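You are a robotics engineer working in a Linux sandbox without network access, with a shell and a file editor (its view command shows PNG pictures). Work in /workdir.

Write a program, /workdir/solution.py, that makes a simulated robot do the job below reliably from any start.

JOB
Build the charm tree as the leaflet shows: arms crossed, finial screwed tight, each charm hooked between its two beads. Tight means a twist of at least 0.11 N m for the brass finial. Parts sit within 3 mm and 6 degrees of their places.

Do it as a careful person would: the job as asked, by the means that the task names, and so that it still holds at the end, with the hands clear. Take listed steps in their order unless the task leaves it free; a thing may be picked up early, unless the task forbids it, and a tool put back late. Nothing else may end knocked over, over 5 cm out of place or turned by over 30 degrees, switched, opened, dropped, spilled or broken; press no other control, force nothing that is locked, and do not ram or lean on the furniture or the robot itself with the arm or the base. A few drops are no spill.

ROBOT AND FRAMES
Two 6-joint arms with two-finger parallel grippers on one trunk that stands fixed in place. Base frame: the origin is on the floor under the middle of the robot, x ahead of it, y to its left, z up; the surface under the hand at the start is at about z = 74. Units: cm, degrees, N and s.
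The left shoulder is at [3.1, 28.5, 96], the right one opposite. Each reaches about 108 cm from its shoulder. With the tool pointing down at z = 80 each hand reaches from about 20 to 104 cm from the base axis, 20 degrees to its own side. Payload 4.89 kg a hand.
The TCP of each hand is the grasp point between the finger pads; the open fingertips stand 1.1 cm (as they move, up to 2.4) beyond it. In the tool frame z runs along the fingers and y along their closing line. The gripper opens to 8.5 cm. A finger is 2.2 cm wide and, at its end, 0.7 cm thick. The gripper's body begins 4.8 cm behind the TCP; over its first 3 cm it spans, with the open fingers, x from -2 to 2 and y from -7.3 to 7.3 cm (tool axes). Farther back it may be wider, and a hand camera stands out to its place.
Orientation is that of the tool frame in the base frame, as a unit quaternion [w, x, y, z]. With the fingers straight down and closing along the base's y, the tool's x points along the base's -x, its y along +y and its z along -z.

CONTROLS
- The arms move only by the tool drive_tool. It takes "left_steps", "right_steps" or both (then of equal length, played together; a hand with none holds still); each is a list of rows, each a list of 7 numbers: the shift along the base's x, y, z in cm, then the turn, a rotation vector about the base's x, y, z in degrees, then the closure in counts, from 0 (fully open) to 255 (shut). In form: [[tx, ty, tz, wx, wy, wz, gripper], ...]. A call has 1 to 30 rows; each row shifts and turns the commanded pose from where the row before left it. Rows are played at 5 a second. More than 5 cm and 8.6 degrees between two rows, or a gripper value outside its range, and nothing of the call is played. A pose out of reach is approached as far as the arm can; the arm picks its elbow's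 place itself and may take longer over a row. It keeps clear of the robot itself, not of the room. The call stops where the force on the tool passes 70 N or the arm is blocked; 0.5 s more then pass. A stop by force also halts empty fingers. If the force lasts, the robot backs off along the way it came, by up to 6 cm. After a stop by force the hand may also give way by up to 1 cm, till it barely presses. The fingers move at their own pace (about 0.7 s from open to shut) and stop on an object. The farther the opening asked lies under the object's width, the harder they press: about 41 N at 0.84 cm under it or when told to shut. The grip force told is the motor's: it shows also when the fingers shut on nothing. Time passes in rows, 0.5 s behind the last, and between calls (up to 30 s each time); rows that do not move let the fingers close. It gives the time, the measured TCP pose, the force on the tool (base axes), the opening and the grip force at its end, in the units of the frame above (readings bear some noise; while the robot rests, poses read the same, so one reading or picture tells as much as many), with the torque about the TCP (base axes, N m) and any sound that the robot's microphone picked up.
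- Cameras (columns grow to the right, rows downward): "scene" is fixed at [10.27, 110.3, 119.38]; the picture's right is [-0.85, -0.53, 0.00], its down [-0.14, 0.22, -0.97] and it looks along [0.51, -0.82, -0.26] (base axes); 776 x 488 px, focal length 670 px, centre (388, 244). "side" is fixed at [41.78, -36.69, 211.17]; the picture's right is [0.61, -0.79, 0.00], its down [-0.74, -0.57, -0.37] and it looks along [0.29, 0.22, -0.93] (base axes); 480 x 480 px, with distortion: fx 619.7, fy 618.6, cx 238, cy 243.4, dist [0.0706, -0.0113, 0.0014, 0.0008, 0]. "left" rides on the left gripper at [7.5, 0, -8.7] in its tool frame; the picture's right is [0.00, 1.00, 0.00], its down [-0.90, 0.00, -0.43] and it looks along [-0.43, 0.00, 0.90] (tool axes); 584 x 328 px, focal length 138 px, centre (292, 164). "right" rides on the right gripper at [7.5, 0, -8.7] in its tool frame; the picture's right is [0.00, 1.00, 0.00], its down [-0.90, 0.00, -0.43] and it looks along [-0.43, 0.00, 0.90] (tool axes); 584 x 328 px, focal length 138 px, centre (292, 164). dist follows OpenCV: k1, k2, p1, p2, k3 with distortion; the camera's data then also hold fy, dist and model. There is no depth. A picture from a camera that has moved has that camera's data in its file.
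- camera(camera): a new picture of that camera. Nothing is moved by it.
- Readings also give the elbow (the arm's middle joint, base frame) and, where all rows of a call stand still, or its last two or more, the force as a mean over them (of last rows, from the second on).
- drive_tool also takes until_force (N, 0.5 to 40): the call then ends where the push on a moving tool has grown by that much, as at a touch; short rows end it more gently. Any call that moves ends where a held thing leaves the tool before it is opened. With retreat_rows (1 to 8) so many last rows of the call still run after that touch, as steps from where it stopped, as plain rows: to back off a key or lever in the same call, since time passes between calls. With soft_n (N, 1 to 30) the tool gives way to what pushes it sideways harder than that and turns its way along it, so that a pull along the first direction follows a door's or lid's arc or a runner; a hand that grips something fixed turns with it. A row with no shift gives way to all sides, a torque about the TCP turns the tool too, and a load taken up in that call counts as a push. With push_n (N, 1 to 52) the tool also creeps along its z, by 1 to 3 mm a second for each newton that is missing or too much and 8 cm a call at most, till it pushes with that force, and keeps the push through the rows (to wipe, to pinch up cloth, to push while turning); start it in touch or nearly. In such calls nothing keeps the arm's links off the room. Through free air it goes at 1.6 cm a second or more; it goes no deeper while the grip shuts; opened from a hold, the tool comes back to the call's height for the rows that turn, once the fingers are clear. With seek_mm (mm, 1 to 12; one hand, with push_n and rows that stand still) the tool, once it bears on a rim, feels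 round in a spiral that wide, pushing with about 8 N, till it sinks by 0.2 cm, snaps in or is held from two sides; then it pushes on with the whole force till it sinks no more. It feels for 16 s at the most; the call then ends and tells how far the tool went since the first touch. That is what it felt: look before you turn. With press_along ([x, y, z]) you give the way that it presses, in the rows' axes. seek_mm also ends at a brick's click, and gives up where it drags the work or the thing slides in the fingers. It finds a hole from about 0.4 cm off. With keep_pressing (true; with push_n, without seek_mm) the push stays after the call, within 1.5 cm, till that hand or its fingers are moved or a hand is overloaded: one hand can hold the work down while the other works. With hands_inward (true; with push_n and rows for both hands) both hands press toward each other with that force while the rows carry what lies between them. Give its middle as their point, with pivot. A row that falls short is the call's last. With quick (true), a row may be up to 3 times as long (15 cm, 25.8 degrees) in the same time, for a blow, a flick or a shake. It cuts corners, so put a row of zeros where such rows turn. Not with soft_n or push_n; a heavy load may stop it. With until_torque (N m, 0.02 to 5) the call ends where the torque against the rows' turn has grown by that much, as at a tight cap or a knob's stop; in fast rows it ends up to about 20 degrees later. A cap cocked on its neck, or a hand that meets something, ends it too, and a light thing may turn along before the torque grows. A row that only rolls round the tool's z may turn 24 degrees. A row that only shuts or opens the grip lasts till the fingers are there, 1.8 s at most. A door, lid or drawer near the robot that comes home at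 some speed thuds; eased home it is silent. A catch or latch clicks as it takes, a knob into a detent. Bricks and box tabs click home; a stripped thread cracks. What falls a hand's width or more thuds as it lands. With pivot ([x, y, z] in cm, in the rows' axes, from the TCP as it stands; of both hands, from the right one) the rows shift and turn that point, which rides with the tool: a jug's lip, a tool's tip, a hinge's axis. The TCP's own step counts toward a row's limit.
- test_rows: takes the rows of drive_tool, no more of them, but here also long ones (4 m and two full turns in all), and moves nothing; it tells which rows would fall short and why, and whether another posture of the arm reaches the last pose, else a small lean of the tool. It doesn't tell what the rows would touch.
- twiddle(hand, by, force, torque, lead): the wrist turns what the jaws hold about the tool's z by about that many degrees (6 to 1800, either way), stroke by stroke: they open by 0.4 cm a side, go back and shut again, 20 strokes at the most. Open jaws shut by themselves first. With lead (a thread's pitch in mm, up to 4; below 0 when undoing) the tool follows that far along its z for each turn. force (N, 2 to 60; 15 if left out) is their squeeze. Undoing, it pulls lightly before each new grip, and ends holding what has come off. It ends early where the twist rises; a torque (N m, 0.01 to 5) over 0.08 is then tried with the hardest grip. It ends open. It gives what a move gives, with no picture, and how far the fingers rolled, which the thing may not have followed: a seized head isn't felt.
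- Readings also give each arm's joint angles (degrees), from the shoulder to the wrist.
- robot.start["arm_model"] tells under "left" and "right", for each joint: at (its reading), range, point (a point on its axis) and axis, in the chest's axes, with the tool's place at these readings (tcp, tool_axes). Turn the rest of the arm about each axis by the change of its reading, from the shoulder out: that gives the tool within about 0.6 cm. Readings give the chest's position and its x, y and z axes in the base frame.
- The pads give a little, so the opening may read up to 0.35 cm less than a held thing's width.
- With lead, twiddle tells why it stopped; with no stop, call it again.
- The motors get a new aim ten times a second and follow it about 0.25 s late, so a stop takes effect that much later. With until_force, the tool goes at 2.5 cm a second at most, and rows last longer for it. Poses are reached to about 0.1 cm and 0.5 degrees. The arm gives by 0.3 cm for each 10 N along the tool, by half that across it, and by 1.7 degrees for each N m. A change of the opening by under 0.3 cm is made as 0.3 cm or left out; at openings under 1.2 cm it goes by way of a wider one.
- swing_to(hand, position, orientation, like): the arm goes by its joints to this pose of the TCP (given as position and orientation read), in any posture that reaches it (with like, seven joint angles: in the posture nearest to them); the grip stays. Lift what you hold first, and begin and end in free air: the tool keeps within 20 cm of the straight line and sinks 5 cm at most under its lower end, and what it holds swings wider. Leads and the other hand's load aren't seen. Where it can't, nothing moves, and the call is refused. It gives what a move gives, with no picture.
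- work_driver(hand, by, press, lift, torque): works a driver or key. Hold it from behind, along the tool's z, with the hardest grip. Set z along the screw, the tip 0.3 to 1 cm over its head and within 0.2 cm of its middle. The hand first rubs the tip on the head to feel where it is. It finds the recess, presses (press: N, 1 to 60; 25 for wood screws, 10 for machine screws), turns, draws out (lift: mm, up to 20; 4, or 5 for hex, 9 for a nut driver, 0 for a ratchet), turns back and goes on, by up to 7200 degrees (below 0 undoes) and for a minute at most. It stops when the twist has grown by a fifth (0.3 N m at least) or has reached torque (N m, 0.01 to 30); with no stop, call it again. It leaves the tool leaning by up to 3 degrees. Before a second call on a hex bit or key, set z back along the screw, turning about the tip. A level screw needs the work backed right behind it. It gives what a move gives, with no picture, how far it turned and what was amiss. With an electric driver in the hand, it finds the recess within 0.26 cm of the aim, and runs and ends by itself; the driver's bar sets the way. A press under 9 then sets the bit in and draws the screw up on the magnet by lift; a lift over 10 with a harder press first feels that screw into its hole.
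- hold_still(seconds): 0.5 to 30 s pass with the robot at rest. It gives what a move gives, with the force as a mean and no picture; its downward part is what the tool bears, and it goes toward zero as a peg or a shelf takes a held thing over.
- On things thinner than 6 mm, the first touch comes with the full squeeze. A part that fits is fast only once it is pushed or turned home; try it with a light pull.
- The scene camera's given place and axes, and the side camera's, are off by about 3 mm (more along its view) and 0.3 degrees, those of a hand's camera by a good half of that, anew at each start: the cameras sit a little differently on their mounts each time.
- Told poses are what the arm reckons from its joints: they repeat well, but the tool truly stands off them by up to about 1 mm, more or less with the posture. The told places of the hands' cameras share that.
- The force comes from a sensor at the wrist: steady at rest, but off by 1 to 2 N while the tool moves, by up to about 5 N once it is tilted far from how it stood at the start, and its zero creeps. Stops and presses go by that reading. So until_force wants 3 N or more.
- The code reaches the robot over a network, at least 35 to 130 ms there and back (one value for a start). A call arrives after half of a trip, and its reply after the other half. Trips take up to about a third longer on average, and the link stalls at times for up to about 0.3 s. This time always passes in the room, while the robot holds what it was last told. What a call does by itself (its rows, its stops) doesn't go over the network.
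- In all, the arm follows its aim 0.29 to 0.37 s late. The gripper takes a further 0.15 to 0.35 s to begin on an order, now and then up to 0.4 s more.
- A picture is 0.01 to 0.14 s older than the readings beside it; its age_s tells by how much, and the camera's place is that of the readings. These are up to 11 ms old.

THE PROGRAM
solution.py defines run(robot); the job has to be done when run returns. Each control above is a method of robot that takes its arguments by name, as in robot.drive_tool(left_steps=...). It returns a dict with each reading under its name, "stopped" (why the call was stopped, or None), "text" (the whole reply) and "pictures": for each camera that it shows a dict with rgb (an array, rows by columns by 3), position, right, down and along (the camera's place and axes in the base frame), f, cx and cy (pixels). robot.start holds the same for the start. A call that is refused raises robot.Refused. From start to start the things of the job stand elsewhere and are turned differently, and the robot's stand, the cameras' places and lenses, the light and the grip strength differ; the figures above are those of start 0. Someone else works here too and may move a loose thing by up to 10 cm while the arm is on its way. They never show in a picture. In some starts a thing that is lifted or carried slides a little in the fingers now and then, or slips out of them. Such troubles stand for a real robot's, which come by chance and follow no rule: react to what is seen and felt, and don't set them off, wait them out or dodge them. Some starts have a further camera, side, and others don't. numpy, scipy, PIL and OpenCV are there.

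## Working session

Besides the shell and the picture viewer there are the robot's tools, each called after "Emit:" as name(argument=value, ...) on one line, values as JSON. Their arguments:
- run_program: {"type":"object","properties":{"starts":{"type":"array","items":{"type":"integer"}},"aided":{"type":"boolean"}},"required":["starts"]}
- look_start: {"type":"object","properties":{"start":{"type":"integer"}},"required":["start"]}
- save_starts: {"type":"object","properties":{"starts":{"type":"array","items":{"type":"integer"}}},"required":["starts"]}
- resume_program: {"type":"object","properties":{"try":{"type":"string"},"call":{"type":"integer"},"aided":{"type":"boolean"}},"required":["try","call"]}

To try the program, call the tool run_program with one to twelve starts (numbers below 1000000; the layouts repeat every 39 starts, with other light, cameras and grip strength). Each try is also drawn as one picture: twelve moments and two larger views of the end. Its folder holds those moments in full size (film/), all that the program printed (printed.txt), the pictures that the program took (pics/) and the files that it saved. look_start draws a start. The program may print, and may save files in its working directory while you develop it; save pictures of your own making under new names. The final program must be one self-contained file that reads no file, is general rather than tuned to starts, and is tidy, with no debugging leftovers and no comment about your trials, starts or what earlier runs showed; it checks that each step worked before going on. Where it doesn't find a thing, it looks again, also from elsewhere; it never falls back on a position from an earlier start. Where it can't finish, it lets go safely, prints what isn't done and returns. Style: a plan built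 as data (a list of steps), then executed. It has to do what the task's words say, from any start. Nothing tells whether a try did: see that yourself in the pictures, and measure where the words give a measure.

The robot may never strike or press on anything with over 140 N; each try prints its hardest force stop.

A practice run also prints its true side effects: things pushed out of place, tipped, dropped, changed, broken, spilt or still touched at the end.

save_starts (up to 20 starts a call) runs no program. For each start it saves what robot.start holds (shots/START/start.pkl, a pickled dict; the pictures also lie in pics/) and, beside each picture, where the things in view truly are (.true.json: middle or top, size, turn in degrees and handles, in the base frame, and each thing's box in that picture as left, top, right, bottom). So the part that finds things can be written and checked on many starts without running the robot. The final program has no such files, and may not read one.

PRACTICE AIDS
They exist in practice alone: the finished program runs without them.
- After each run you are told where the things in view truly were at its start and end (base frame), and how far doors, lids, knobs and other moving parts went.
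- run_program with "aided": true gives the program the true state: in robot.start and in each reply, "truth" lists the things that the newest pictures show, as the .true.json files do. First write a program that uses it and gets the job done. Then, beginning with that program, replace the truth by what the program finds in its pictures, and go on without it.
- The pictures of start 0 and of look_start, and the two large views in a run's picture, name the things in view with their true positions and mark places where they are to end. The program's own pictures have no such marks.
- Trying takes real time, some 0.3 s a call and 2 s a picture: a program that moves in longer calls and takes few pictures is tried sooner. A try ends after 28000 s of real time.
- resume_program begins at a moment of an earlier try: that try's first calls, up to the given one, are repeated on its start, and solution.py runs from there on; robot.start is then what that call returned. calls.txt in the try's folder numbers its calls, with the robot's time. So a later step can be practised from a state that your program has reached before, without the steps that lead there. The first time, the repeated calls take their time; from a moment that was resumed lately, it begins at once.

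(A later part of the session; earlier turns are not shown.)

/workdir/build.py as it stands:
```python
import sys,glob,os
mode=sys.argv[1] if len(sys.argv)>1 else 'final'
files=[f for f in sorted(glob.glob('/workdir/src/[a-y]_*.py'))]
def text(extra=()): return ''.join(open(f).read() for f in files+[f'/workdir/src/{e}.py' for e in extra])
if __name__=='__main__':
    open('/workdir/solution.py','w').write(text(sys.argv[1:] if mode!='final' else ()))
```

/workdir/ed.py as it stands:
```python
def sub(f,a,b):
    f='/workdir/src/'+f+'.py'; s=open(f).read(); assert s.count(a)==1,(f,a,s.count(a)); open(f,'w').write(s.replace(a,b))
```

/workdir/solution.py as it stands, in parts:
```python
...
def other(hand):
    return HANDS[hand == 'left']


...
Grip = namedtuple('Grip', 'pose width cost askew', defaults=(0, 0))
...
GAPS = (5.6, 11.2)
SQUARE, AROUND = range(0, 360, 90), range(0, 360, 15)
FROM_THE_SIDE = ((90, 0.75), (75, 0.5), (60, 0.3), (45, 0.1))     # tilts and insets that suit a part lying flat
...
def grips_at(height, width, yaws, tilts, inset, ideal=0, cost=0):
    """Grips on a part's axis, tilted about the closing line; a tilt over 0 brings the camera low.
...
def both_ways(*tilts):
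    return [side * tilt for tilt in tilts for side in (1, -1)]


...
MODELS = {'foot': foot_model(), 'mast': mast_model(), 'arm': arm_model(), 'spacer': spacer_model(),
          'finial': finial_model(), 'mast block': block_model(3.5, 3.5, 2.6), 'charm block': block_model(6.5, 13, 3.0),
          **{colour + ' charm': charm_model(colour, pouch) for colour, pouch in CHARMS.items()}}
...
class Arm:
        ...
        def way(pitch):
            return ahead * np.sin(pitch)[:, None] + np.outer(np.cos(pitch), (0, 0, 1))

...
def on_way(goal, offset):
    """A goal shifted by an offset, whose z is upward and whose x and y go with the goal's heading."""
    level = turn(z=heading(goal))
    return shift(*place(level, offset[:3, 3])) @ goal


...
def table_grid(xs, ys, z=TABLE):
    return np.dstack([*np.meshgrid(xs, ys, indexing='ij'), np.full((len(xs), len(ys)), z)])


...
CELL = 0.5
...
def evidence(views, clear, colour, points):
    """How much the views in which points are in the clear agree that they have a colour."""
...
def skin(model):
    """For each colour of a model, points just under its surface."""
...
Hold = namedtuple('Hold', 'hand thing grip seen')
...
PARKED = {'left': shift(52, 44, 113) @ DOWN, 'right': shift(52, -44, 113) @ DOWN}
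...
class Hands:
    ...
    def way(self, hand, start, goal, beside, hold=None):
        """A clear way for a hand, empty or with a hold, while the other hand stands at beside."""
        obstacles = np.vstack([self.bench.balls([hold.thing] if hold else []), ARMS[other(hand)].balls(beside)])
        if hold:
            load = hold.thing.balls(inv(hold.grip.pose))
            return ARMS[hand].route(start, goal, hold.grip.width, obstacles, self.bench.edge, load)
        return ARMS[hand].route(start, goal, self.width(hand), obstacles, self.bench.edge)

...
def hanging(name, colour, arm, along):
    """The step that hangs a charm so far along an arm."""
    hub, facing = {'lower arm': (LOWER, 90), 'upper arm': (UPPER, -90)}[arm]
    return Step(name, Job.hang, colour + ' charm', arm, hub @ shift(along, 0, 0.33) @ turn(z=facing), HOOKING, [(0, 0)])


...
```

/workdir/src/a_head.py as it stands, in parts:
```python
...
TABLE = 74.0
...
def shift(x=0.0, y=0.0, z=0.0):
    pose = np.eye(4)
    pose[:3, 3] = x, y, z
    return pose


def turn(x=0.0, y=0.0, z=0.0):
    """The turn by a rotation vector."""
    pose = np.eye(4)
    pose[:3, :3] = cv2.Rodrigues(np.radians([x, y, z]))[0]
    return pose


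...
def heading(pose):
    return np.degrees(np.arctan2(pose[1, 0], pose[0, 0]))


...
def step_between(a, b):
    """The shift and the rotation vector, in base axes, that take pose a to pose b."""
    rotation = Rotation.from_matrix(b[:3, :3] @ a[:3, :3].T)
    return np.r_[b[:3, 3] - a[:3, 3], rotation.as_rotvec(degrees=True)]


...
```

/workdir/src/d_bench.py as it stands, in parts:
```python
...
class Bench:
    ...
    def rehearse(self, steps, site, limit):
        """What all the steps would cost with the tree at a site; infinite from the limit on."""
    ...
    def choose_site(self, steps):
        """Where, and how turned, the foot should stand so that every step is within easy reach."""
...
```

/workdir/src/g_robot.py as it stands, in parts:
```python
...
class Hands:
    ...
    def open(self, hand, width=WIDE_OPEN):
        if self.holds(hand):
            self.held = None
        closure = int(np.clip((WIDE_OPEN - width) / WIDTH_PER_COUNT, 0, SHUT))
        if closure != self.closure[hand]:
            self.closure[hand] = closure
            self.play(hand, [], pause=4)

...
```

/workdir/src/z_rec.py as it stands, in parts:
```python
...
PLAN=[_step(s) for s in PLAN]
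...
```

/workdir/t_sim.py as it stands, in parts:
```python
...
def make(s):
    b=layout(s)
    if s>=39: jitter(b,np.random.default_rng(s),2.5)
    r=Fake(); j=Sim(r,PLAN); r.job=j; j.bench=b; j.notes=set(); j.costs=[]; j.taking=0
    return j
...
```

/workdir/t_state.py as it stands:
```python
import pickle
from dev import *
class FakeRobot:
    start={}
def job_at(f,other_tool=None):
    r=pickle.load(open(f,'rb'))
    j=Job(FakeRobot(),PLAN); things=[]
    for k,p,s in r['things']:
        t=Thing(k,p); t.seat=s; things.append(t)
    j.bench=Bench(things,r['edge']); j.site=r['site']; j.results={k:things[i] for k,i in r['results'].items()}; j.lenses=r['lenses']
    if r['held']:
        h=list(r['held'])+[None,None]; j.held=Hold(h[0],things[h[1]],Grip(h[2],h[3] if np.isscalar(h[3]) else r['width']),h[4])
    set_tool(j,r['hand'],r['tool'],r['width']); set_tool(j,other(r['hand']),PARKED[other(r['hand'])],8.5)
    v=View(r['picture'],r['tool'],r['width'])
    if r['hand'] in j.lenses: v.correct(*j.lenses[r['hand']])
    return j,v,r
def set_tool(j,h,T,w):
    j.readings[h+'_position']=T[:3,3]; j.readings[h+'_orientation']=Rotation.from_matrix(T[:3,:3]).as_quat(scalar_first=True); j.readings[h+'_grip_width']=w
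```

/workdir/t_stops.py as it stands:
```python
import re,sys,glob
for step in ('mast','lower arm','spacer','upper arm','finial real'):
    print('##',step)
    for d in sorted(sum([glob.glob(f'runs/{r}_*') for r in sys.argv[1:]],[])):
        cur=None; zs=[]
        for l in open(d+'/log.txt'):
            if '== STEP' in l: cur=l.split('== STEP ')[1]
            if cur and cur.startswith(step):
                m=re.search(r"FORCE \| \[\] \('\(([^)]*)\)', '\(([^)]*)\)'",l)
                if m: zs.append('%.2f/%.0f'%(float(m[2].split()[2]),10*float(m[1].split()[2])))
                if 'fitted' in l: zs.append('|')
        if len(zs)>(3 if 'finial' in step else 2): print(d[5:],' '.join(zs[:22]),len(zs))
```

View /workdir/runs/020_start169/film.png

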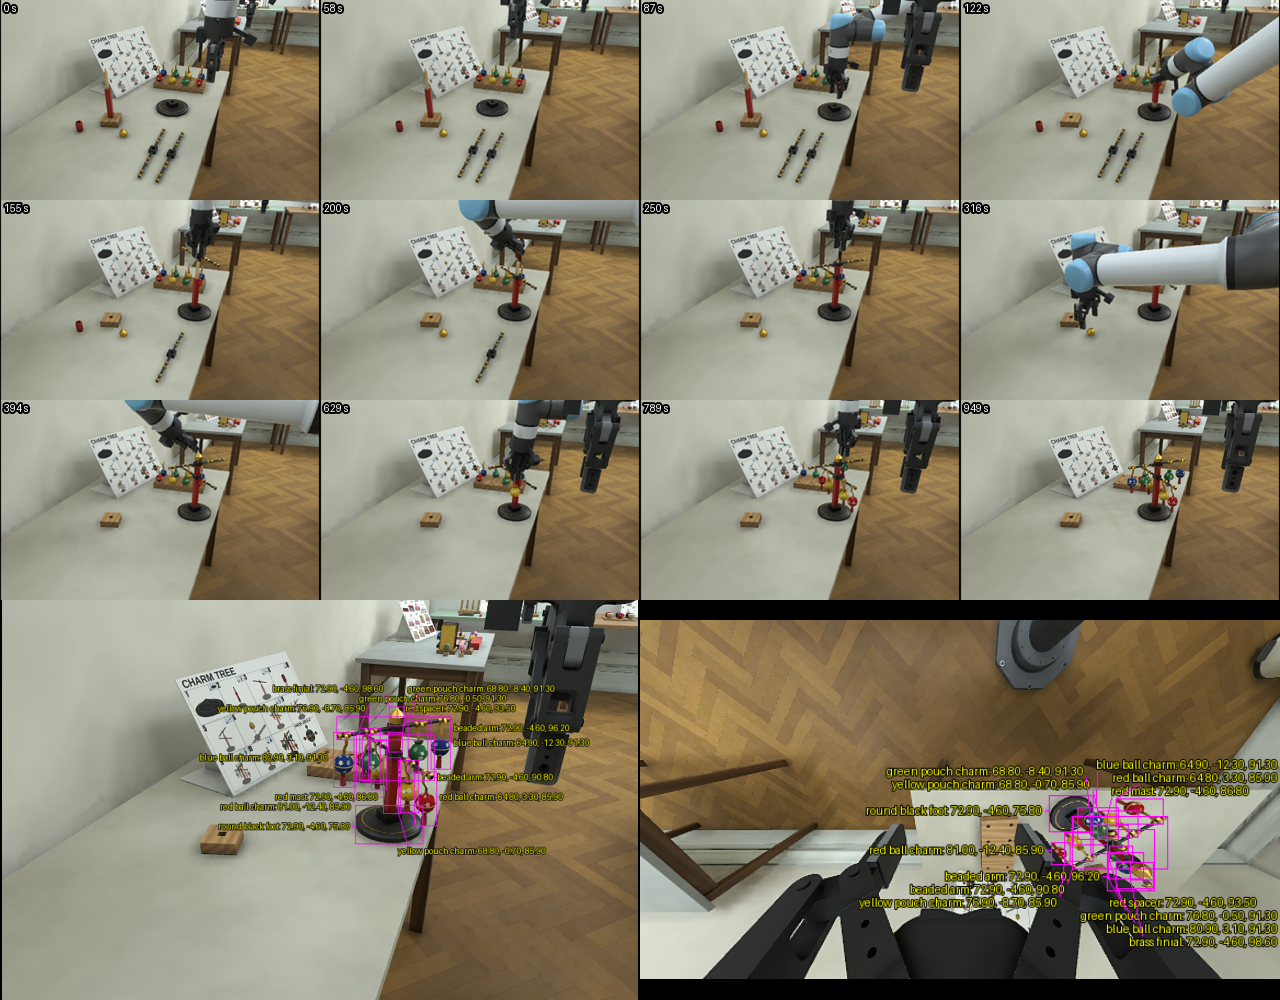

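```bash
cd /workdir; cat > /tmp/p.py <<'E'
from ed import sub
sub('h_job','''            if down < reached < mouth - 0.04:
''','''            if reached > down:
''')
sub('h_job','''        Stopped under the rim, it has only grazed it and goes on. Stopped on the rim, it is lifted and tried
        a little to one side. Where the way down is too short to be judged by eye, the rim's height is felt first.
''','''        A first stop may be a mere graze. Stopped again, it stands on the rim, and is lifted and tried a
        little to one side. Where the way down is too short to be judged by eye, the rim's height is felt first.
''')
E
PYTHONPATH=. python3 /tmp/p.py; cat src/z_fault.py; cat t_sim.py; tail -3 v/sim_a.txt
```

```text
# dev only: open the fingers part-way through some carries, so that the recovery is exercised
_F = dict(rng=None, armed=None, plan=None, count=Counter())
_FAULT_KINDS = ['foot', 'mast', 'arm', 'spacer', 'finial', 'yellow charm', 'red charm', 'green charm', 'blue charm']
_FAULT_N = 3
_take0 = Job.take
def _take(self, transfer):
    if _F['rng'] is None:
        _F['rng'] = rng = np.random.default_rng(int(self.robot.start['pictures']['left']['rgb'].astype(np.int64).sum()) % 2 ** 31)
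        kinds = rng.choice(_FAULT_KINDS, _FAULT_N, replace=False)
        _F['plan'] = {(str(k), int(rng.integers(STOCK[str(k)]))): ('lift' if rng.random() < 0.2 else 'travel', rng.uniform(0.1, 1)) for k in kinds}
        _L(self, 'FAULT PLAN', _F['plan'])
    kind = transfer.thing.kind
    _F['armed'] = _F['plan'].pop((kind, _F['count'][kind]), None)
    _F['count'][kind] += 1
    return _take0(self, transfer)
Job.take = _take
_play0 = Hands.play
def _play(self, hand, poses, pause=1, **guard):
    if _F['armed'] and self.holds(hand) and len(poses) > 1:
        where = 'travel' if _sys._getframe(1).f_code.co_name == 'travel_to' else 'lift' if _sys._getframe(2).f_code.co_name == 'take' else None
        if where == _F['armed'][0]:
            k = max(1, int(len(poses) * _F['armed'][1])); _F['armed'] = None
            _play0(self, hand, poses[:k], pause=0)
            _L(self, 'DROP', self.held.thing.kind, where, k, len(poses), _r(self.held.thing.middle(), 1))
            count = int((WIDE_OPEN - self.held.grip.width - 1.2) / WIDTH_PER_COUNT)
            self.robot.drive_tool(**{hand + '_steps': [[0.0] * 6 + [count]] * 8})
            self.note(self.robot.drive_tool(**{hand + '_steps': [[0.0] * 6 + [SHUT]] * 5}))
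            raise Setback(f'the {self.held.thing.kind} has slipped out')
    return _play0(self, hand, poses, pause, **guard)
Hands.play = _play
# the planner alone, on true (and jittered) layouts, with a robot that only follows its rows
from t_state import *
import time,sys,io,contextlib
np.set_printoptions(precision=1,suppress=True,linewidth=200)
class Fake:
    class Refused(Exception): pass
    def __init__(s):
        s.T={'left':shift(64.5,15.76,105)@DOWN,'right':shift(60.65,-38.77,109)@DOWN}; s.w=dict.fromkeys(HANDS,8.5); s.rows=0; s.start=s.reply(); s.job=None
    def reply(s,stopped=None):
        r={'stopped':stopped}
        for h in HANDS:
            r[h+'_position']=s.T[h][:3,3]; r[h+'_orientation']=Rotation.from_matrix(s.T[h][:3,:3]).as_quat(scalar_first=True); r[h+'_grip_width']=s.w[h]
        return r
    def drive_tool(s,**k):
        h='left' if 'left_steps' in k else 'right'
        for row in k[h+'_steps']:
            assert norm(row[:3])<=5 and norm(row[3:6])<=8.6
            s.T[h]=stepped(s.T[h],np.array(row[:6])); s.rows+=1
            if np.isnan(ARMS[h].joints(s.T[h],11)).any(): s.job.notes.add('reach '+s.job.undone()[0].name)
            s.w[h]=max(WIDE_OPEN-WIDTH_PER_COUNT*row[6],s.job.taking if row[6]==SHUT else 0)
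        return s.reply()
    def twiddle(s,**k): return s.reply('torque asked for')
class Sim(Job):
    def look(s,hand): return None
    def locate(s,*a,**k): pass
    def gauge_grip(s,v): pass
    def seen_in_hand(s,v,guess,*a): return 1,guess
    def survey(s):
        for hand, x, y, z, tilt in LOOKOUTS: s.go(hand, shift(x, y, z) @ turn(y=-tilt) @ DOWN); s.open(hand)
    def take(s,tr):
        s.taking=tr.grip.width; s.costs.append(tr.cost); return super().take(tr)
    def sink(s,goal,way):
        s.slide(s.held.hand,s.tool_for(on_way(goal,way[-1]))); return True
def jitter(b,rng,size):
    groups=[[t] for t in b.things if t.kind in('foot','arm','spacer','finial')]+[b.all('mast')+b.all('mast block'),b.all('charm block')+[t for t in b.things if t.kind.endswith('charm')]]
    mover=groups[rng.integers(5)]
    for g in groups:
        old=[t.pose for t in g]; c=old[0][:3,3]
        for _ in range(50):
            d=rng.normal(0,size,2) if g is not mover else (lambda a,r:r*np.array([np.cos(a),np.sin(a)]))(rng.uniform(0,7),rng.uniform(5,10))
            M=shift(*d)@shift(*c)@turn(z=rng.normal(0,4*size))@shift(*-c)
            for t,p in zip(g,old): t.pose=M@p
            B=np.vstack([t.balls() for t in g])
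            if apart(B,b.balls(g))>(1.5 if g is mover else 3) and (B[:,0]-B[:,3]).min()>b.edge+1 and g[0].pose[0,3]<108.5 and norm(g[0].pose[:2,3]-(6,42))<107+100*('charm' in g[0].kind): break
        else:
            for t,p in zip(g,old): t.pose=p
def make(s):
    b=layout(s)
    if s>=39: jitter(b,np.random.default_rng(s),2.5)
    r=Fake(); j=Sim(r,PLAN); r.job=j; j.bench=b; j.notes=set(); j.costs=[]; j.taking=0
    return j
if __name__=='__main__':
  for s in eval(sys.argv[1]):
    j=make(s); t0=time.time(); out=io.StringIO()
    with contextlib.redirect_stdout(out): j.carry_out()
    print(s,'OK' if not j.undone() else 'FAIL','%.0fs'%(time.time()-t0),'rows',j.robot.rows,'takes',len(j.costs),'max %.1f'%max(j.costs+[0]),None if j.site is None else j.site[:2,3],j.notes or '',dict(Counter(out.getvalue().splitlines())) or '',flush=True)
64 OK 131s rows 1747 takes 14 max 2.5 [68.2 -3. ]  
66 OK 94s rows 1785 takes 14 max 2.4 [68.2 -1.5]  
68 OK 69s rows 1782 takes 14 max 2.8 [81.7 10.5]  
```

```bash
cd /workdir; grep -c " OK " v/sim_*.txt; grep -v " OK .*]  *$" v/sim_*.txt | head; pkill -f t_sim.py; cp v/sim_a.txt v/sim_a0.txt; cp v/sim_b.txt v/sim_b0.txt
cat > /tmp/p.py <<'E'
from ed import sub
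sub('d_bench','''    """The poses, with their costs, in which a step's part may sit on a tree at a site."""
    if step.kind.endswith('charm'):
        return [(site @ step.seat, 0), (site @ step.seat @ turn(z=180), 0.7)]''','''    """The poses, with their costs, in which a step's part may sit on a tree at a site.

    A hook faces as in the leaflet, and the other way only where that is out of reach.
    """
    if step.kind.endswith('charm'):
        return [(site @ step.seat, 0), (site @ step.seat @ turn(z=180), 4.0)]''')
E
PYTHONPATH=. python3 /tmp/p.py
python3 - <<'E'
s=open('/workdir/t_sim.py').read()
s=s.replace("'max %.1f'%max(j.costs+[0]),","'max %.1f'%max(j.costs+[0]),'charms',np.array(j.costs[-8:]),'flips',sum(abs(step_between(j.results[p.name].seat,p.seat)[5])>90 for p in PLAN if p.kind and 'charm' in p.kind and p.name in j.results),")
open('/workdir/t_sim.py','w').write(s)
E
export OMP_NUM_THREADS=1
nohup python3 t_sim.py "list(range(0,39,2))" > v/sim_a.txt 2>&1 &
nohup python3 t_sim.py "list(range(1,39,2))" > v/sim_b.txt 2>&1 &
sleep 560; cat v/sim_a.txt v/sim_b.txt; head -8 v/sim_a0.txt
```

```text
v/sim_a.txt:37
v/sim_b.txt:37
0 OK 72s rows 1888 takes 14 max 2.4 charms [1.8 2.4 2.3 2.4 1.5 2.3 1.5 1.4] flips 0 [68.2  0. ]  
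2 OK 69s rows 1787 takes 14 max 2.4 charms [2.  1.6 1.6 1.9 1.9 2.2 1.8 2.4] flips 0 [68.2 -3. ]  
4 OK 58s rows 1771 takes 14 max 5.9 charms [1.8 1.8 1.6 5.9 1.9 2.5 1.9 5.9] flips 2 [73.2  0. ]  
6 OK 59s rows 1802 takes 14 max 2.7 charms [1.8 2.1 1.6 2.3 1.5 1.7 1.8 1.4] flips 0 [68.2  9. ]  
8 OK 66s rows 1899 takes 14 max 3.2 charms [2.2 3.2 1.6 2.7 1.6 3.2 1.7 1.8] flips 0 [68.2  6. ]  
10 OK 65s rows 1907 takes 14 max 6.0 charms [1.8 2.4 1.6 3.3 1.6 5.7 1.7 6. ] flips 2 [78.2 -6. ]  
12 OK 93s rows 1800 takes 14 max 6.0 charms [2.1 2.3 3.8 6.  1.5 1.6 1.7 2. ] flips 1 [68.2  4.5]  
14 OK 45s rows 1875 takes 14 max 4.4 charms [2.  4.4 1.6 2.6 1.6 1.6 1.7 2. ] flips 0 [73.2  7.5]  
1 OK 61s rows 1876 takes 14 max 6.2 charms [2.5 2.  2.3 6.2 1.7 1.8 1.7 2. ] flips 1 [73.2 -7.5]  
3 OK 70s rows 1889 takes 14 max 2.7 charms [2.7 2.3 2.  2.4 1.5 1.5 1.6 1.5] flips 0 [68.2  4.5]  
5 OK 65s rows 1901 takes 14 max 2.4 charms [2.1 1.8 1.6 1.4 2.  2.1 2.  2.2] flips 0 [68.2  0. ]  
7 OK 66s rows 1807 takes 14 max 3.3 charms [2.2 3.3 1.6 2.4 1.6 1.6 1.7 1.6] flips 0 [68.2 10.5]  
9 OK 87s rows 1987 takes 15 max 6.9 charms [2.  3.4 2.6 2.3 1.9 2.2 1.8 6.9] flips 1 [73.2  7.5]  
11 OK 88s rows 1683 takes 14 max 2.3 charms [1.9 1.8 1.6 1.4 1.8 2.2 1.7 2.3] flips 0 [68.2 -4.5]  
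13 OK 75s rows 1849 takes 14 max 6.2 charms [2.8 2.1 2.4 6.2 1.6 1.7 1.7 2. ] flips 1 [73.2 -6. ]  
24 OK 82s rows 1798 takes 14 max 5.4 [73.2  0. ]  
0 OK 49s rows 1953 takes 14 max 2.4 [71.2  3. ]  
2 OK 75s rows 1776 takes 14 max 2.2 [68.2 -3. ]  
4 OK 63s rows 1769 takes 14 max 2.6 [73.2  0. ]  
6 OK 61s rows 1802 takes 14 max 2.7 [68.2  9. ]  
8 OK 72s rows 1892 takes 14 max 3.2 [68.2  6. ]  
10 OK 61s rows 1853 takes 14 max 3.4 [78.2 -1.5]  
12 OK 85s rows 1882 takes 14 max 3.0 [68.2  4.5]  
```

```bash
cd /workdir; pkill -f t_sim.py; cat > t_flip.py <<'E'
from t_sim import *
for s in eval(sys.argv[1]):
    j=make(s); b=j.bench; t0=time.time(); site=b.choose_site(PLAN); print(s,site[:2,3],round(heading(site)),'%.0fs'%(time.time()-t0))
    print('   ',{yaw:round(b.rehearse(PLAN,shift(*site[:3,3])@turn(z=yaw),200),1) for yaw in range(0,360,45)},flush=True)
E
export OMP_NUM_THREADS=1; (python3 t_flip.py "[4,10,12]" > v/f1.txt &  python3 t_flip.py "[1,9,13]" > v/f2.txt; wait); cat v/f1.txt v/f2.txt
```

```text
4 [73.2  0. ] 135 33s
    {0: np.float64(57.6), 45: np.float64(57.3), 90: np.float64(35.5), 135: np.float64(33.1), 180: np.float64(83.8), 225: np.float64(78.8), 270: np.float64(33.1), 315: np.float64(27.2)}
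10 [78.2 -6. ] 135 30s
    {0: np.float64(62.4), 45: np.float64(59.9), 90: np.float64(41.8), 135: np.float64(36.3), 180: np.float64(59.3), 225: np.float64(54.3), 270: np.float64(53.4), 315: np.float64(26.8)}
12 [68.2  4.5] 0 43s
    {0: np.float64(30.0), 45: np.float64(32.3), 90: np.float64(60.0), 135: np.float64(36.4), 180: np.float64(37.2), 225: np.float64(55.5), 270: np.float64(54.5), 315: np.float64(27.4)}
1 [73.2 -7.5] 45 23s
    {0: np.float64(32.2), 45: np.float64(30.3), 90: np.float64(33.3), 135: np.float64(31.9), 180: np.float64(57.1), 225: np.float64(56.1), 270: np.float64(28.6), 315: np.float64(27.8)}
9 [73.2  7.5] 90 36s
    {0: np.float64(72.6), 45: np.float64(61.4), 90: np.float64(39.6), 135: np.float64(65.5), 180: np.float64(116.3), 225: np.float64(59.2), 270: np.float64(33.6), 315: np.float64(56.9)}
13 [73.2 -6. ] 45 32s
    {0: np.float64(36.5), 45: np.float64(35.6), 90: np.float64(40.7), 135: np.float64(38.1), 180: np.float64(62.9), 225: np.float64(58.2), 270: np.float64(33.5), 315: np.float64(33.2)}
```

```bash
cd /workdir; cat > /tmp/p.py <<'E'
from ed import sub
sub('d_bench','for yaw in (45, 135, 0, 90) if','for yaw in (-45, 45, -90, 135, 0, 90) if')
E
PYTHONPATH=. python3 /tmp/p.py
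sed -i "s/None if j.site is None else j.site\[:2,3\],/None if j.site is None else np.r_[j.site[:2,3],round(heading(j.site))],/" t_sim.py
export OMP_NUM_THREADS=1
nohup python3 t_sim.py "list(range(0,39,2))+list(range(40,80,2))" > v/sim_a.txt 2>&1 &
nohup python3 t_sim.py "list(range(1,80,2))" > v/sim_b.txt 2>&1 &
sleep 570; cat v/sim_a.txt v/sim_b.txt
```

```text
0 OK 96s rows 1784 takes 14 max 2.2 charms [1.9 1.9 1.5 1.6 1.6 1.3 2.  1.4] flips 0 [ 71.2   3.  -45. ]  
2 OK 141s rows 1788 takes 14 max 2.0 charms [2.  2.  1.6 1.9 1.5 1.6 1.5 1.4] flips 0 [ 68.2  -3.  -45. ]  
4 OK 94s rows 1758 takes 14 max 5.9 charms [1.9 2.  1.6 5.9 1.5 1.5 1.9 1.4] flips 1 [ 73.2   0.  -45. ]  
6 OK 78s rows 1802 takes 14 max 2.7 charms [1.8 2.1 1.6 2.3 1.5 1.7 1.8 1.4] flips 0 [68.2  9.   0. ]  
8 OK 83s rows 1904 takes 14 max 2.9 charms [2.  2.3 1.7 2.9 1.8 1.4 1.6 1.7] flips 0 [ 72.7  10.5 -45. ]  
1 OK 90s rows 1835 takes 14 max 6.0 charms [1.9 2.  1.6 6.  1.4 1.5 1.8 1.4] flips 1 [ 73.2  -7.5 -45. ]  
3 OK 93s rows 1889 takes 14 max 2.7 charms [2.7 2.3 2.  2.4 1.5 1.5 1.6 1.5] flips 0 [68.2  4.5  0. ]  
5 OK 123s rows 1816 takes 14 max 2.4 charms [1.8 2.  1.5 1.7 1.5 1.4 1.8 1.4] flips 0 [ 68.2  -0.  -45. ]  
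7 OK 100s rows 1795 takes 14 max 2.6 charms [1.9 1.9 1.6 2.6 1.7 1.4 1.6 1.6] flips 0 [ 72.7   6.  -45. ]  
9 OK 110s rows 2065 takes 15 max 3.2 charms [1.7 3.2 2.4 2.8 1.5 1.4 1.7 1.7] flips 0 [ 73.2   7.5 -90. ]  
```

```bash
cd /workdir; pkill -f t_sim.py; cat > t_flip.py <<'E'
from t_sim import *
import itertools
def plan(signs):
    p=list(PLAN)
    for k,sg in enumerate(signs):
        i=7+2*k
        if sg: p[i],p[i+1]=p[i+1],p[i]
    return p
for s,x,y in eval(sys.argv[1]):
    j=make(s); b=j.bench
    for yaw in (-45,45,-90):
        print(s,yaw,{''.join(map(str,sg)):float(round(b.rehearse(plan(sg),shift(x,y,TABLE)@turn(z=yaw),200),1)) for sg in [(0,0,0,0),(1,1,0,0),(0,0,1,1),(1,1,1,1)]},flush=True)
E
export OMP_NUM_THREADS=1; (python3 t_flip.py "[(4,73.2,0),(10,78.2,-6),(12,68.2,4.5),(0,71.2,3)]" > v/f1.txt &  python3 t_flip.py "[(1,73.2,-7.5),(9,73.2,7.5),(13,73.2,-6),(8,72.7,10.5)]" > v/f2.txt; wait); cat v/f1.txt v/f2.txt
```

```text
4 -45 {'0000': 27.2, '1100': 23.6, '0011': 27.1, '1111': 23.5}
4 45 {'0000': 57.3, '1100': 80.8, '0011': 57.4, '1111': 81.0}
4 -90 {'0000': 33.1, '1100': 33.1, '0011': 33.0, '1111': 33.0}
10 -45 {'0000': 26.8, '1100': 26.4, '0011': 26.8, '1111': 26.4}
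10 45 {'0000': 59.9, '1100': 63.6, '0011': 56.2, '1111': 59.9}
10 -90 {'0000': 53.4, '1100': 26.3, '0011': 53.4, '1111': 26.3}
12 -45 {'0000': 27.4, '1100': 23.6, '0011': 27.5, '1111': 23.6}
12 45 {'0000': 32.3, '1100': 53.6, '0011': 32.2, '1111': 53.5}
12 -90 {'0000': 54.5, '1100': 54.5, '0011': 54.2, '1111': 54.2}
0 -45 {'0000': 22.3, '1100': 22.3, '0011': 22.3, '1111': 22.3}
0 45 {'0000': 28.5, '1100': 52.9, '0011': 28.2, '1111': 52.6}
0 -90 {'0000': 57.0, '1100': 28.5, '0011': 56.5, '1111': 28.1}
1 -45 {'0000': 27.8, '1100': 24.2, '0011': 27.7, '1111': 24.1}
1 45 {'0000': 30.3, '1100': 53.9, '0011': 30.4, '1111': 54.0}
1 -90 {'0000': 28.6, '1100': 24.7, '0011': 28.5, '1111': 24.6}
9 -45 {'0000': 56.9, '1100': 56.9, '0011': 56.7, '1111': 56.7}
9 45 {'0000': 61.4, '1100': 67.5, '0011': 57.6, '1111': 63.7}
9 -90 {'0000': 33.6, '1100': 33.6, '0011': 34.5, '1111': 34.5}
13 -45 {'0000': 33.2, '1100': 29.6, '0011': 33.1, '1111': 29.4}
13 45 {'0000': 35.6, '1100': 59.1, '0011': 35.8, '1111': 59.3}
13 -90 {'0000': 33.5, '1100': 29.4, '0011': 33.5, '1111': 29.4}
8 -45 {'0000': 23.7, '1100': 28.8, '0011': 24.5, '1111': 29.6}
8 45 {'0000': 55.7, '1100': 59.7, '0011': 27.1, '1111': 31.1}
8 -90 {'0000': 27.4, '1100': 26.5, '0011': 56.6, '1111': 55.7}
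```

```bash
cd /workdir; cat > /tmp/p.py <<'E'
from ed import sub
sub('d_bench','for yaw in (-45, 45, -90, 135, 0, 90) if','for yaw in (-45, -90, 135, 90, 45, 0) if')
sub('y_plan',"""    hanging('first yellow charm', 'yellow', 'lower arm', GAPS[0]),
    hanging('second yellow charm', 'yellow', 'lower arm', -GAPS[0]),
    hanging('first red charm', 'red', 'lower arm', GAPS[1]),
    hanging('second red charm', 'red', 'lower arm', -GAPS[1]),
""","""    hanging('first yellow charm', 'yellow', 'lower arm', -GAPS[0]),
    hanging('second yellow charm', 'yellow', 'lower arm', GAPS[0]),
    hanging('first red charm', 'red', 'lower arm', -GAPS[1]),
    hanging('second red charm', 'red', 'lower arm', GAPS[1]),
""")
E
PYTHONPATH=. python3 /tmp/p.py
export OMP_NUM_THREADS=1
nohup python3 t_sim.py "list(range(0,39,2))+list(range(40,80,2))" > v/sim_a.txt 2>&1 &
nohup python3 t_sim.py "list(range(1,80,2))" > v/sim_b.txt 2>&1 &
python3 build.py; awk 'length>120' solution.py | cut -c1-140 | wc -l; awk '{if(length>m)m=length}END{print m}' solution.py; wc solution.py; python3 -m pyflakes solution.py 2>&1 | head; python3 - <<'E'
import ast,re
src=open('/workdir/solution.py').read(); t=ast.parse(src)
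names=set()
for n in ast.walk(t):
    if isinstance(n,(ast.FunctionDef,ast.ClassDef)): names.add(n.name)
    if isinstance(n,ast.alias): names.add(n.asname or n.name)
for n in t.body:
    if isinstance(n,ast.Assign):
        for x in ast.walk(n.targets[0]):
            if isinstance(x,ast.Name): names.add(x.id)
print([n for n in names if len(re.findall(r'\b'+n+r'\b',src))<2])
for f in ast.walk(t):
    if isinstance(f,ast.FunctionDef):
        st={x.id for x in ast.walk(f) if isinstance(x,ast.Name) and isinstance(x.ctx,ast.Store)}|{a.arg for a in f.args.args}
        ld={x.id for x in ast.walk(f) if isinstance(x,ast.Name) and isinstance(x.ctx,ast.Load)}
        if st-ld-{'_','self'}: print(f.name,st-ld-{'_','self'})
E
awk 'length>120{print NR": "length": "$0}' solution.py
```

```text
9
131
 1871 11687 94668 solution.py
python3.13: No module named pyflakes
[]
178: 124:     return [grip for height, tilt in zip(heights, tilts) for grip in grips_at(height, width, yaws, [tilt], inset, **liking)]
211: 122:     grips += [grip for tilt, inset in FROM_THE_SIDE for grip in grips_at(9.5, 2.0, SQUARE, both_ways(tilt), inset, 75, 4)]
233: 125:     rescues += [grip._replace(pose=shift(along, 0, 0.7) @ turn(x=roll) @ grip.pose, cost=4 + abs(along) / 3 + abs(roll) / 90)
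245: 130:     grips += [grip for tilt, inset in FROM_THE_SIDE for grip in grips_at(2.4, 2.4, (0, 180), both_ways(tilt), inset + 0.2, 60, 3)]
246: 131:     rescues = [Grip(shift(z=2) @ turn(x=90) @ grip.pose, 4.0, 6) for grip in grips_at(0, 4.0, (0, 180), range(-180, 180, 15), 0.3)]
916: 122:                 inner, outer = (shown[tuple(np.round(pixels + out * normals).astype(int).T[::-1])] for out in (-0.7, 1.8))
1076: 122:                 maps[colour, z] = np.pad(evidence(views, clear[colour], colour, table_grid(xs, ys, TABLE + z * CELL)), 30)
1138: 127:         points.setdefault(solid.colour, []).extend(solid.points + inward * np.minimum(0.25 / norm(inward, axis=1), 1)[:, None])
1542: 123:             if self.way(hand, start, on_way(goal, way[0]) @ grip.pose, PARKED[other(hand)], Hold(hand, thing, grip, None)):
```

```bash
cd /workdir; cat > /tmp/p.py <<'E'
from ed import sub
sub('b_parts',"""    return [grip for height, tilt in zip(heights, tilts) for grip in grips_at(height, width, yaws, [tilt], inset, **liking)]
""","""    return [grip for height, tilt in zip(heights, tilts)
            for grip in grips_at(height, width, yaws, [tilt], inset, **liking)]
""")
sub('b_parts',"""    grips += [grip for tilt, inset in FROM_THE_SIDE for grip in grips_at(9.5, 2.0, SQUARE, both_ways(tilt), inset, 75, 4)]
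""","""    grips += [grip for tilt, inset in FROM_THE_SIDE
              for grip in grips_at(9.5, 2.0, SQUARE, both_ways(tilt), inset, 75, 4)]
""")
sub('b_parts',"""    rescues += [grip._replace(pose=shift(along, 0, 0.7) @ turn(x=roll) @ grip.pose, cost=4 + abs(along) / 3 + abs(roll) / 90)
""","""    rescues += [Grip(shift(along, 0, 0.7) @ turn(x=roll) @ grip.pose, grip.width, 4 + abs(along) / 3 + abs(roll) / 90)
""")
sub('b_parts',"""    grips += [grip for tilt, inset in FROM_THE_SIDE for grip in grips_at(2.4, 2.4, (0, 180), both_ways(tilt), inset + 0.2, 60, 3)]
    rescues = [Grip(shift(z=2) @ turn(x=90) @ grip.pose, 4.0, 6) for grip in grips_at(0, 4.0, (0, 180), range(-180, 180, 15), 0.3)]
""","""    grips += [grip for tilt, inset in FROM_THE_SIDE
              for grip in grips_at(2.4, 2.4, (0, 180), both_ways(tilt), inset + 0.2, 60, 3)]
    rescues = [Grip(shift(z=2) @ turn(x=90) @ grip.pose, grip.width, 6)
               for grip in grips_at(0, 4.0, (0, 180), range(-180, 180, 15), 0.3)]
""")
sub('e_view',"""                inner, outer = (shown[tuple(np.round(pixels + out * normals).astype(int).T[::-1])] for out in (-0.7, 1.8))
""","""                inner, outer = (shown[tuple(np.round(pixels + out * normals).astype(int).T[::-1])]
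                                for out in (-0.7, 1.8))
""")
sub('f_find',"""                maps[colour, z] = np.pad(evidence(views, clear[colour], colour, table_grid(xs, ys, TABLE + z * CELL)), 30)
""","""                grid = table_grid(xs, ys, TABLE + z * CELL)
                maps[colour, z] = np.pad(evidence(views, clear[colour], colour, grid), 30)
""")
sub('f_find',"""        points.setdefault(solid.colour, []).extend(solid.points + inward * np.minimum(0.25 / norm(inward, axis=1), 1)[:, None])
""","""        inward *= np.minimum(0.25 / norm(inward, axis=1, keepdims=True), 1)
        points.setdefault(solid.colour, []).extend(solid.points + inward)
""")
sub('h_job',"""            if self.way(hand, start, on_way(goal, way[0]) @ grip.pose, PARKED[other(hand)], Hold(hand, thing, grip, None)):
""","""            arrival = on_way(goal, way[0]) @ grip.pose
            if self.way(hand, start, arrival, PARKED[other(hand)], Hold(hand, thing, grip, None)):
""")
E
PYTHONPATH=. python3 /tmp/p.py; python3 build.py; awk 'length>120' solution.py | wc -l
python3 - <<'E'
import numpy as np, warnings
warnings.simplefilter('error')
from scipy.spatial.transform import Rotation as R
a=R.random(5); b=R.random(5); m=np.zeros(5,bool); a[m]=b[m]; print('empty ok',len(a))
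import sys; sys.path.insert(0,'/workdir'); import solution as S
for k,mo in S.MODELS.items(): print(k,len(mo.grips),len(mo.rescues),{c:len(p) for c,p in S.skin(mo).items()})
E
cat v/sim_a.txt v/sim_b.txt
```

```text
0
empty ok 5
foot 20 0 {'dark': 24, 'gold': 24}
mast 124 256 {'wood': 24, 'gold': 16, 'red': 24}
arm 10 274 {'dark': 24, 'gold': 24}
spacer 208 48 {'red': 24}
finial 208 20 {'gold': 24}
mast block 0 0 {'wood': 8}
charm block 0 0 {'wood': 8}
yellow charm 14 0 {'gold': 24, 'red': 16, 'yellow': 24}
red charm 14 0 {'gold': 24, 'red': 24}
green charm 14 0 {'gold': 24, 'red': 16, 'green': 24}
blue charm 14 0 {'gold': 24, 'red': 16, 'blue': 24}
```

```bash
cd /workdir; grep -H "left the tool" runs/01[5-9]_*/log.txt runs/020_*/log.txt | cut -c1-220; grep -H "FAILED" runs/01[589]_*/log.txt runs/020_*/log.txt | cut -c1-160
```

```text
runs/016_start19/log.txt: 449.1 c218   stop: stopped in row 4 (left hand): the held thing left the tool | [] ('(-0.7 -0.3 0.3)', '(86.55 27.95 86.58)', 0.0)
runs/016_start36/log.txt: 904.1 c343   stop: stopped in row 5 (left hand): the held thing left the tool | [] ('(0.8 0.3 -2.2)', '(75.05 29.21 93.61)', 0.41)
runs/017_start20/log.txt:  70.3 c027   stop: stopped in row 5 (left hand): the held thing left the tool | [] ('(-0.4 0.0 0.2)', '(68.51 -4.50 75.68)', 2.84)
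runs/017_start20/log.txt:1006.7 c430   stop: stopped in row 4 (right hand): the held thing left the tool | [] ('(-0.1 -0.1 0.4)', '(65.04 15.88 75.53)', 0.0)
runs/018_start117/log.txt: 232.8 c107   stop: stopped in row 4 (left hand): the held thing left the tool | [] ('(-0.7 -0.4 -1.4)', '(72.88 21.83 85.38)', 0.0)
runs/018_start132/log.txt: 146.6 c065   stop: stopped in row 7 (left hand): the held thing left the tool | [] ('(-0.3 0.3 -0.3)', '(79.26 28.25 77.17)', 0.0)
runs/018_start149/log.txt: 257.2 c125   stop: stopped in row 7 (left hand): the held thing left the tool | [] ('(-1.4 -0.2 2.4)', '(86.48 36.92 77.21)', 0.0)
runs/019_start189/log.txt: 591.9 c338   stop: stopped in row 8 (left hand): the held thing left the tool | [('heard', 'thud')] ('(0.0 0.4 1.0)', '(73.99 21.00 94.96)', 0.0)
runs/019_start190/log.txt: 279.0 c131   stop: stopped in row 7 (left hand): the held thing left the tool | [] ('(0.2 -0.5 0.0)', '(84.56 40.83 77.14)', 0.0)
runs/020_start169/log.txt: 269.4 c128   stop: stopped in row 5 (left hand): the held thing left the tool | [] ('(0.9 -0.1 -0.2)', '(89.22 17.48 90.10)', 0.0)
runs/018_start117/log.txt: 232.8 c107 !! FAILED upper arm the arm has slipped out
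runs/018_start132/log.txt: 146.6 c065 !! FAILED lower arm the arm has slipped out
runs/018_start141/log.txt:  90.3 c034 !! FAILED mast no mast is seen that can be brought to its place
runs/018_start141/log.txt: 117.2 c049 !! FAILED mast no mast is seen that can be brought to its place
runs/018_start141/log.txt: 150.9 c064 !! FAILED mast no mast is seen that can be brought to its place
runs/018_start141/log.txt: 184.6 c079 !! FAILED mast no mast is seen that can be brought to its place
runs/018_start141/log.txt: 218.3 c094 !! FAILED mast no mast is seen that can be brought to its place
runs/018_start141/log.txt: 251.1 c109 !! FAILED mast no mast is seen that can be brought to its place
runs/018_start146/log.txt:  64.4 c022 !! FAILED foot the foot is not where it should be
runs/018_start147/log.txt:  65.3 c022 !! FAILED foot the foot is not where it should be
runs/018_start149/log.txt: 257.2 c125 !! FAILED finial the finial has slipped out
runs/019_start141/log.txt: 225.2 c102 !! FAILED upper arm the arm is not where it should be
runs/019_start158/log.txt: 224.4 c108 !! FAILED upper arm the arm is not where it should be
runs/019_start189/log.txt: 343.5 c217 !! FAILED mast the mast does not go on
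runs/019_start189/log.txt: 591.9 c338 !! FAILED upper arm the arm has slipped out
runs/019_start190/log.txt: 279.0 c131 !! FAILED finial the finial has slipped out
runs/020_start169/log.txt: 269.4 c128 !! FAILED finial the finial has slipped out
```

```bash
cd /workdir; sleep 500; cat v/sim_a.txt v/sim_b.txt
```

```text
0 OK 87s rows 1777 takes 14 max 2.2 charms [1.9 1.9 1.6 1.5 1.6 1.3 2.  1.4] flips 0 [ 71.2   3.  -45. ]  
2 OK 97s rows 1911 takes 14 max 2.7 charms [1.9 2.1 1.6 2.7 1.8 1.4 1.8 1.5] flips 0 [ 75.7   0.  -45. ]  
4 OK 99s rows 1763 takes 14 max 2.5 charms [2.  1.9 1.6 1.9 1.5 1.5 1.9 1.4] flips 0 [ 73.2   0.  -45. ]  
6 OK 95s rows 1815 takes 14 max 3.1 charms [1.9 3.1 1.6 1.9 1.7 1.5 2.  1.4] flips 0 [ 68.2   9.  -45. ]  
8 OK 76s rows 1784 takes 14 max 3.1 charms [1.9 3.1 1.6 1.9 1.8 1.4 1.6 1.7] flips 0 [ 72.7   6.  -45. ]  
1 OK 94s rows 1833 takes 14 max 2.3 charms [2.  1.9 1.6 2.  1.4 1.5 1.8 1.4] flips 0 [ 73.2  -7.5 -45. ]  
3 OK 83s rows 1805 takes 14 max 2.1 charms [2.  2.1 1.6 1.9 1.5 1.3 1.8 1.4] flips 0 [ 72.7  -0.  -45. ]  
5 OK 111s rows 1758 takes 14 max 2.4 charms [2.  1.8 1.6 1.6 1.5 1.4 1.8 1.4] flips 0 [ 68.2  -0.  -45. ]  
7 OK 93s rows 1789 takes 14 max 1.9 charms [1.9 1.9 1.6 1.9 1.7 1.4 1.6 1.6] flips 0 [ 72.7   6.  -45. ]  
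9 OK 71s rows 1850 takes 14 max 3.7 charms [2.4 3.7 1.5 1.7 1.6 2.2 2.1 1.8] flips 0 [ 83.7  12.  -90. ]  
```

```bash
cd /workdir; mkdir -p keep/src_021 && cp src/*.py keep/src_021/; python3 build.py z_rec
```

```text
(no output)
```

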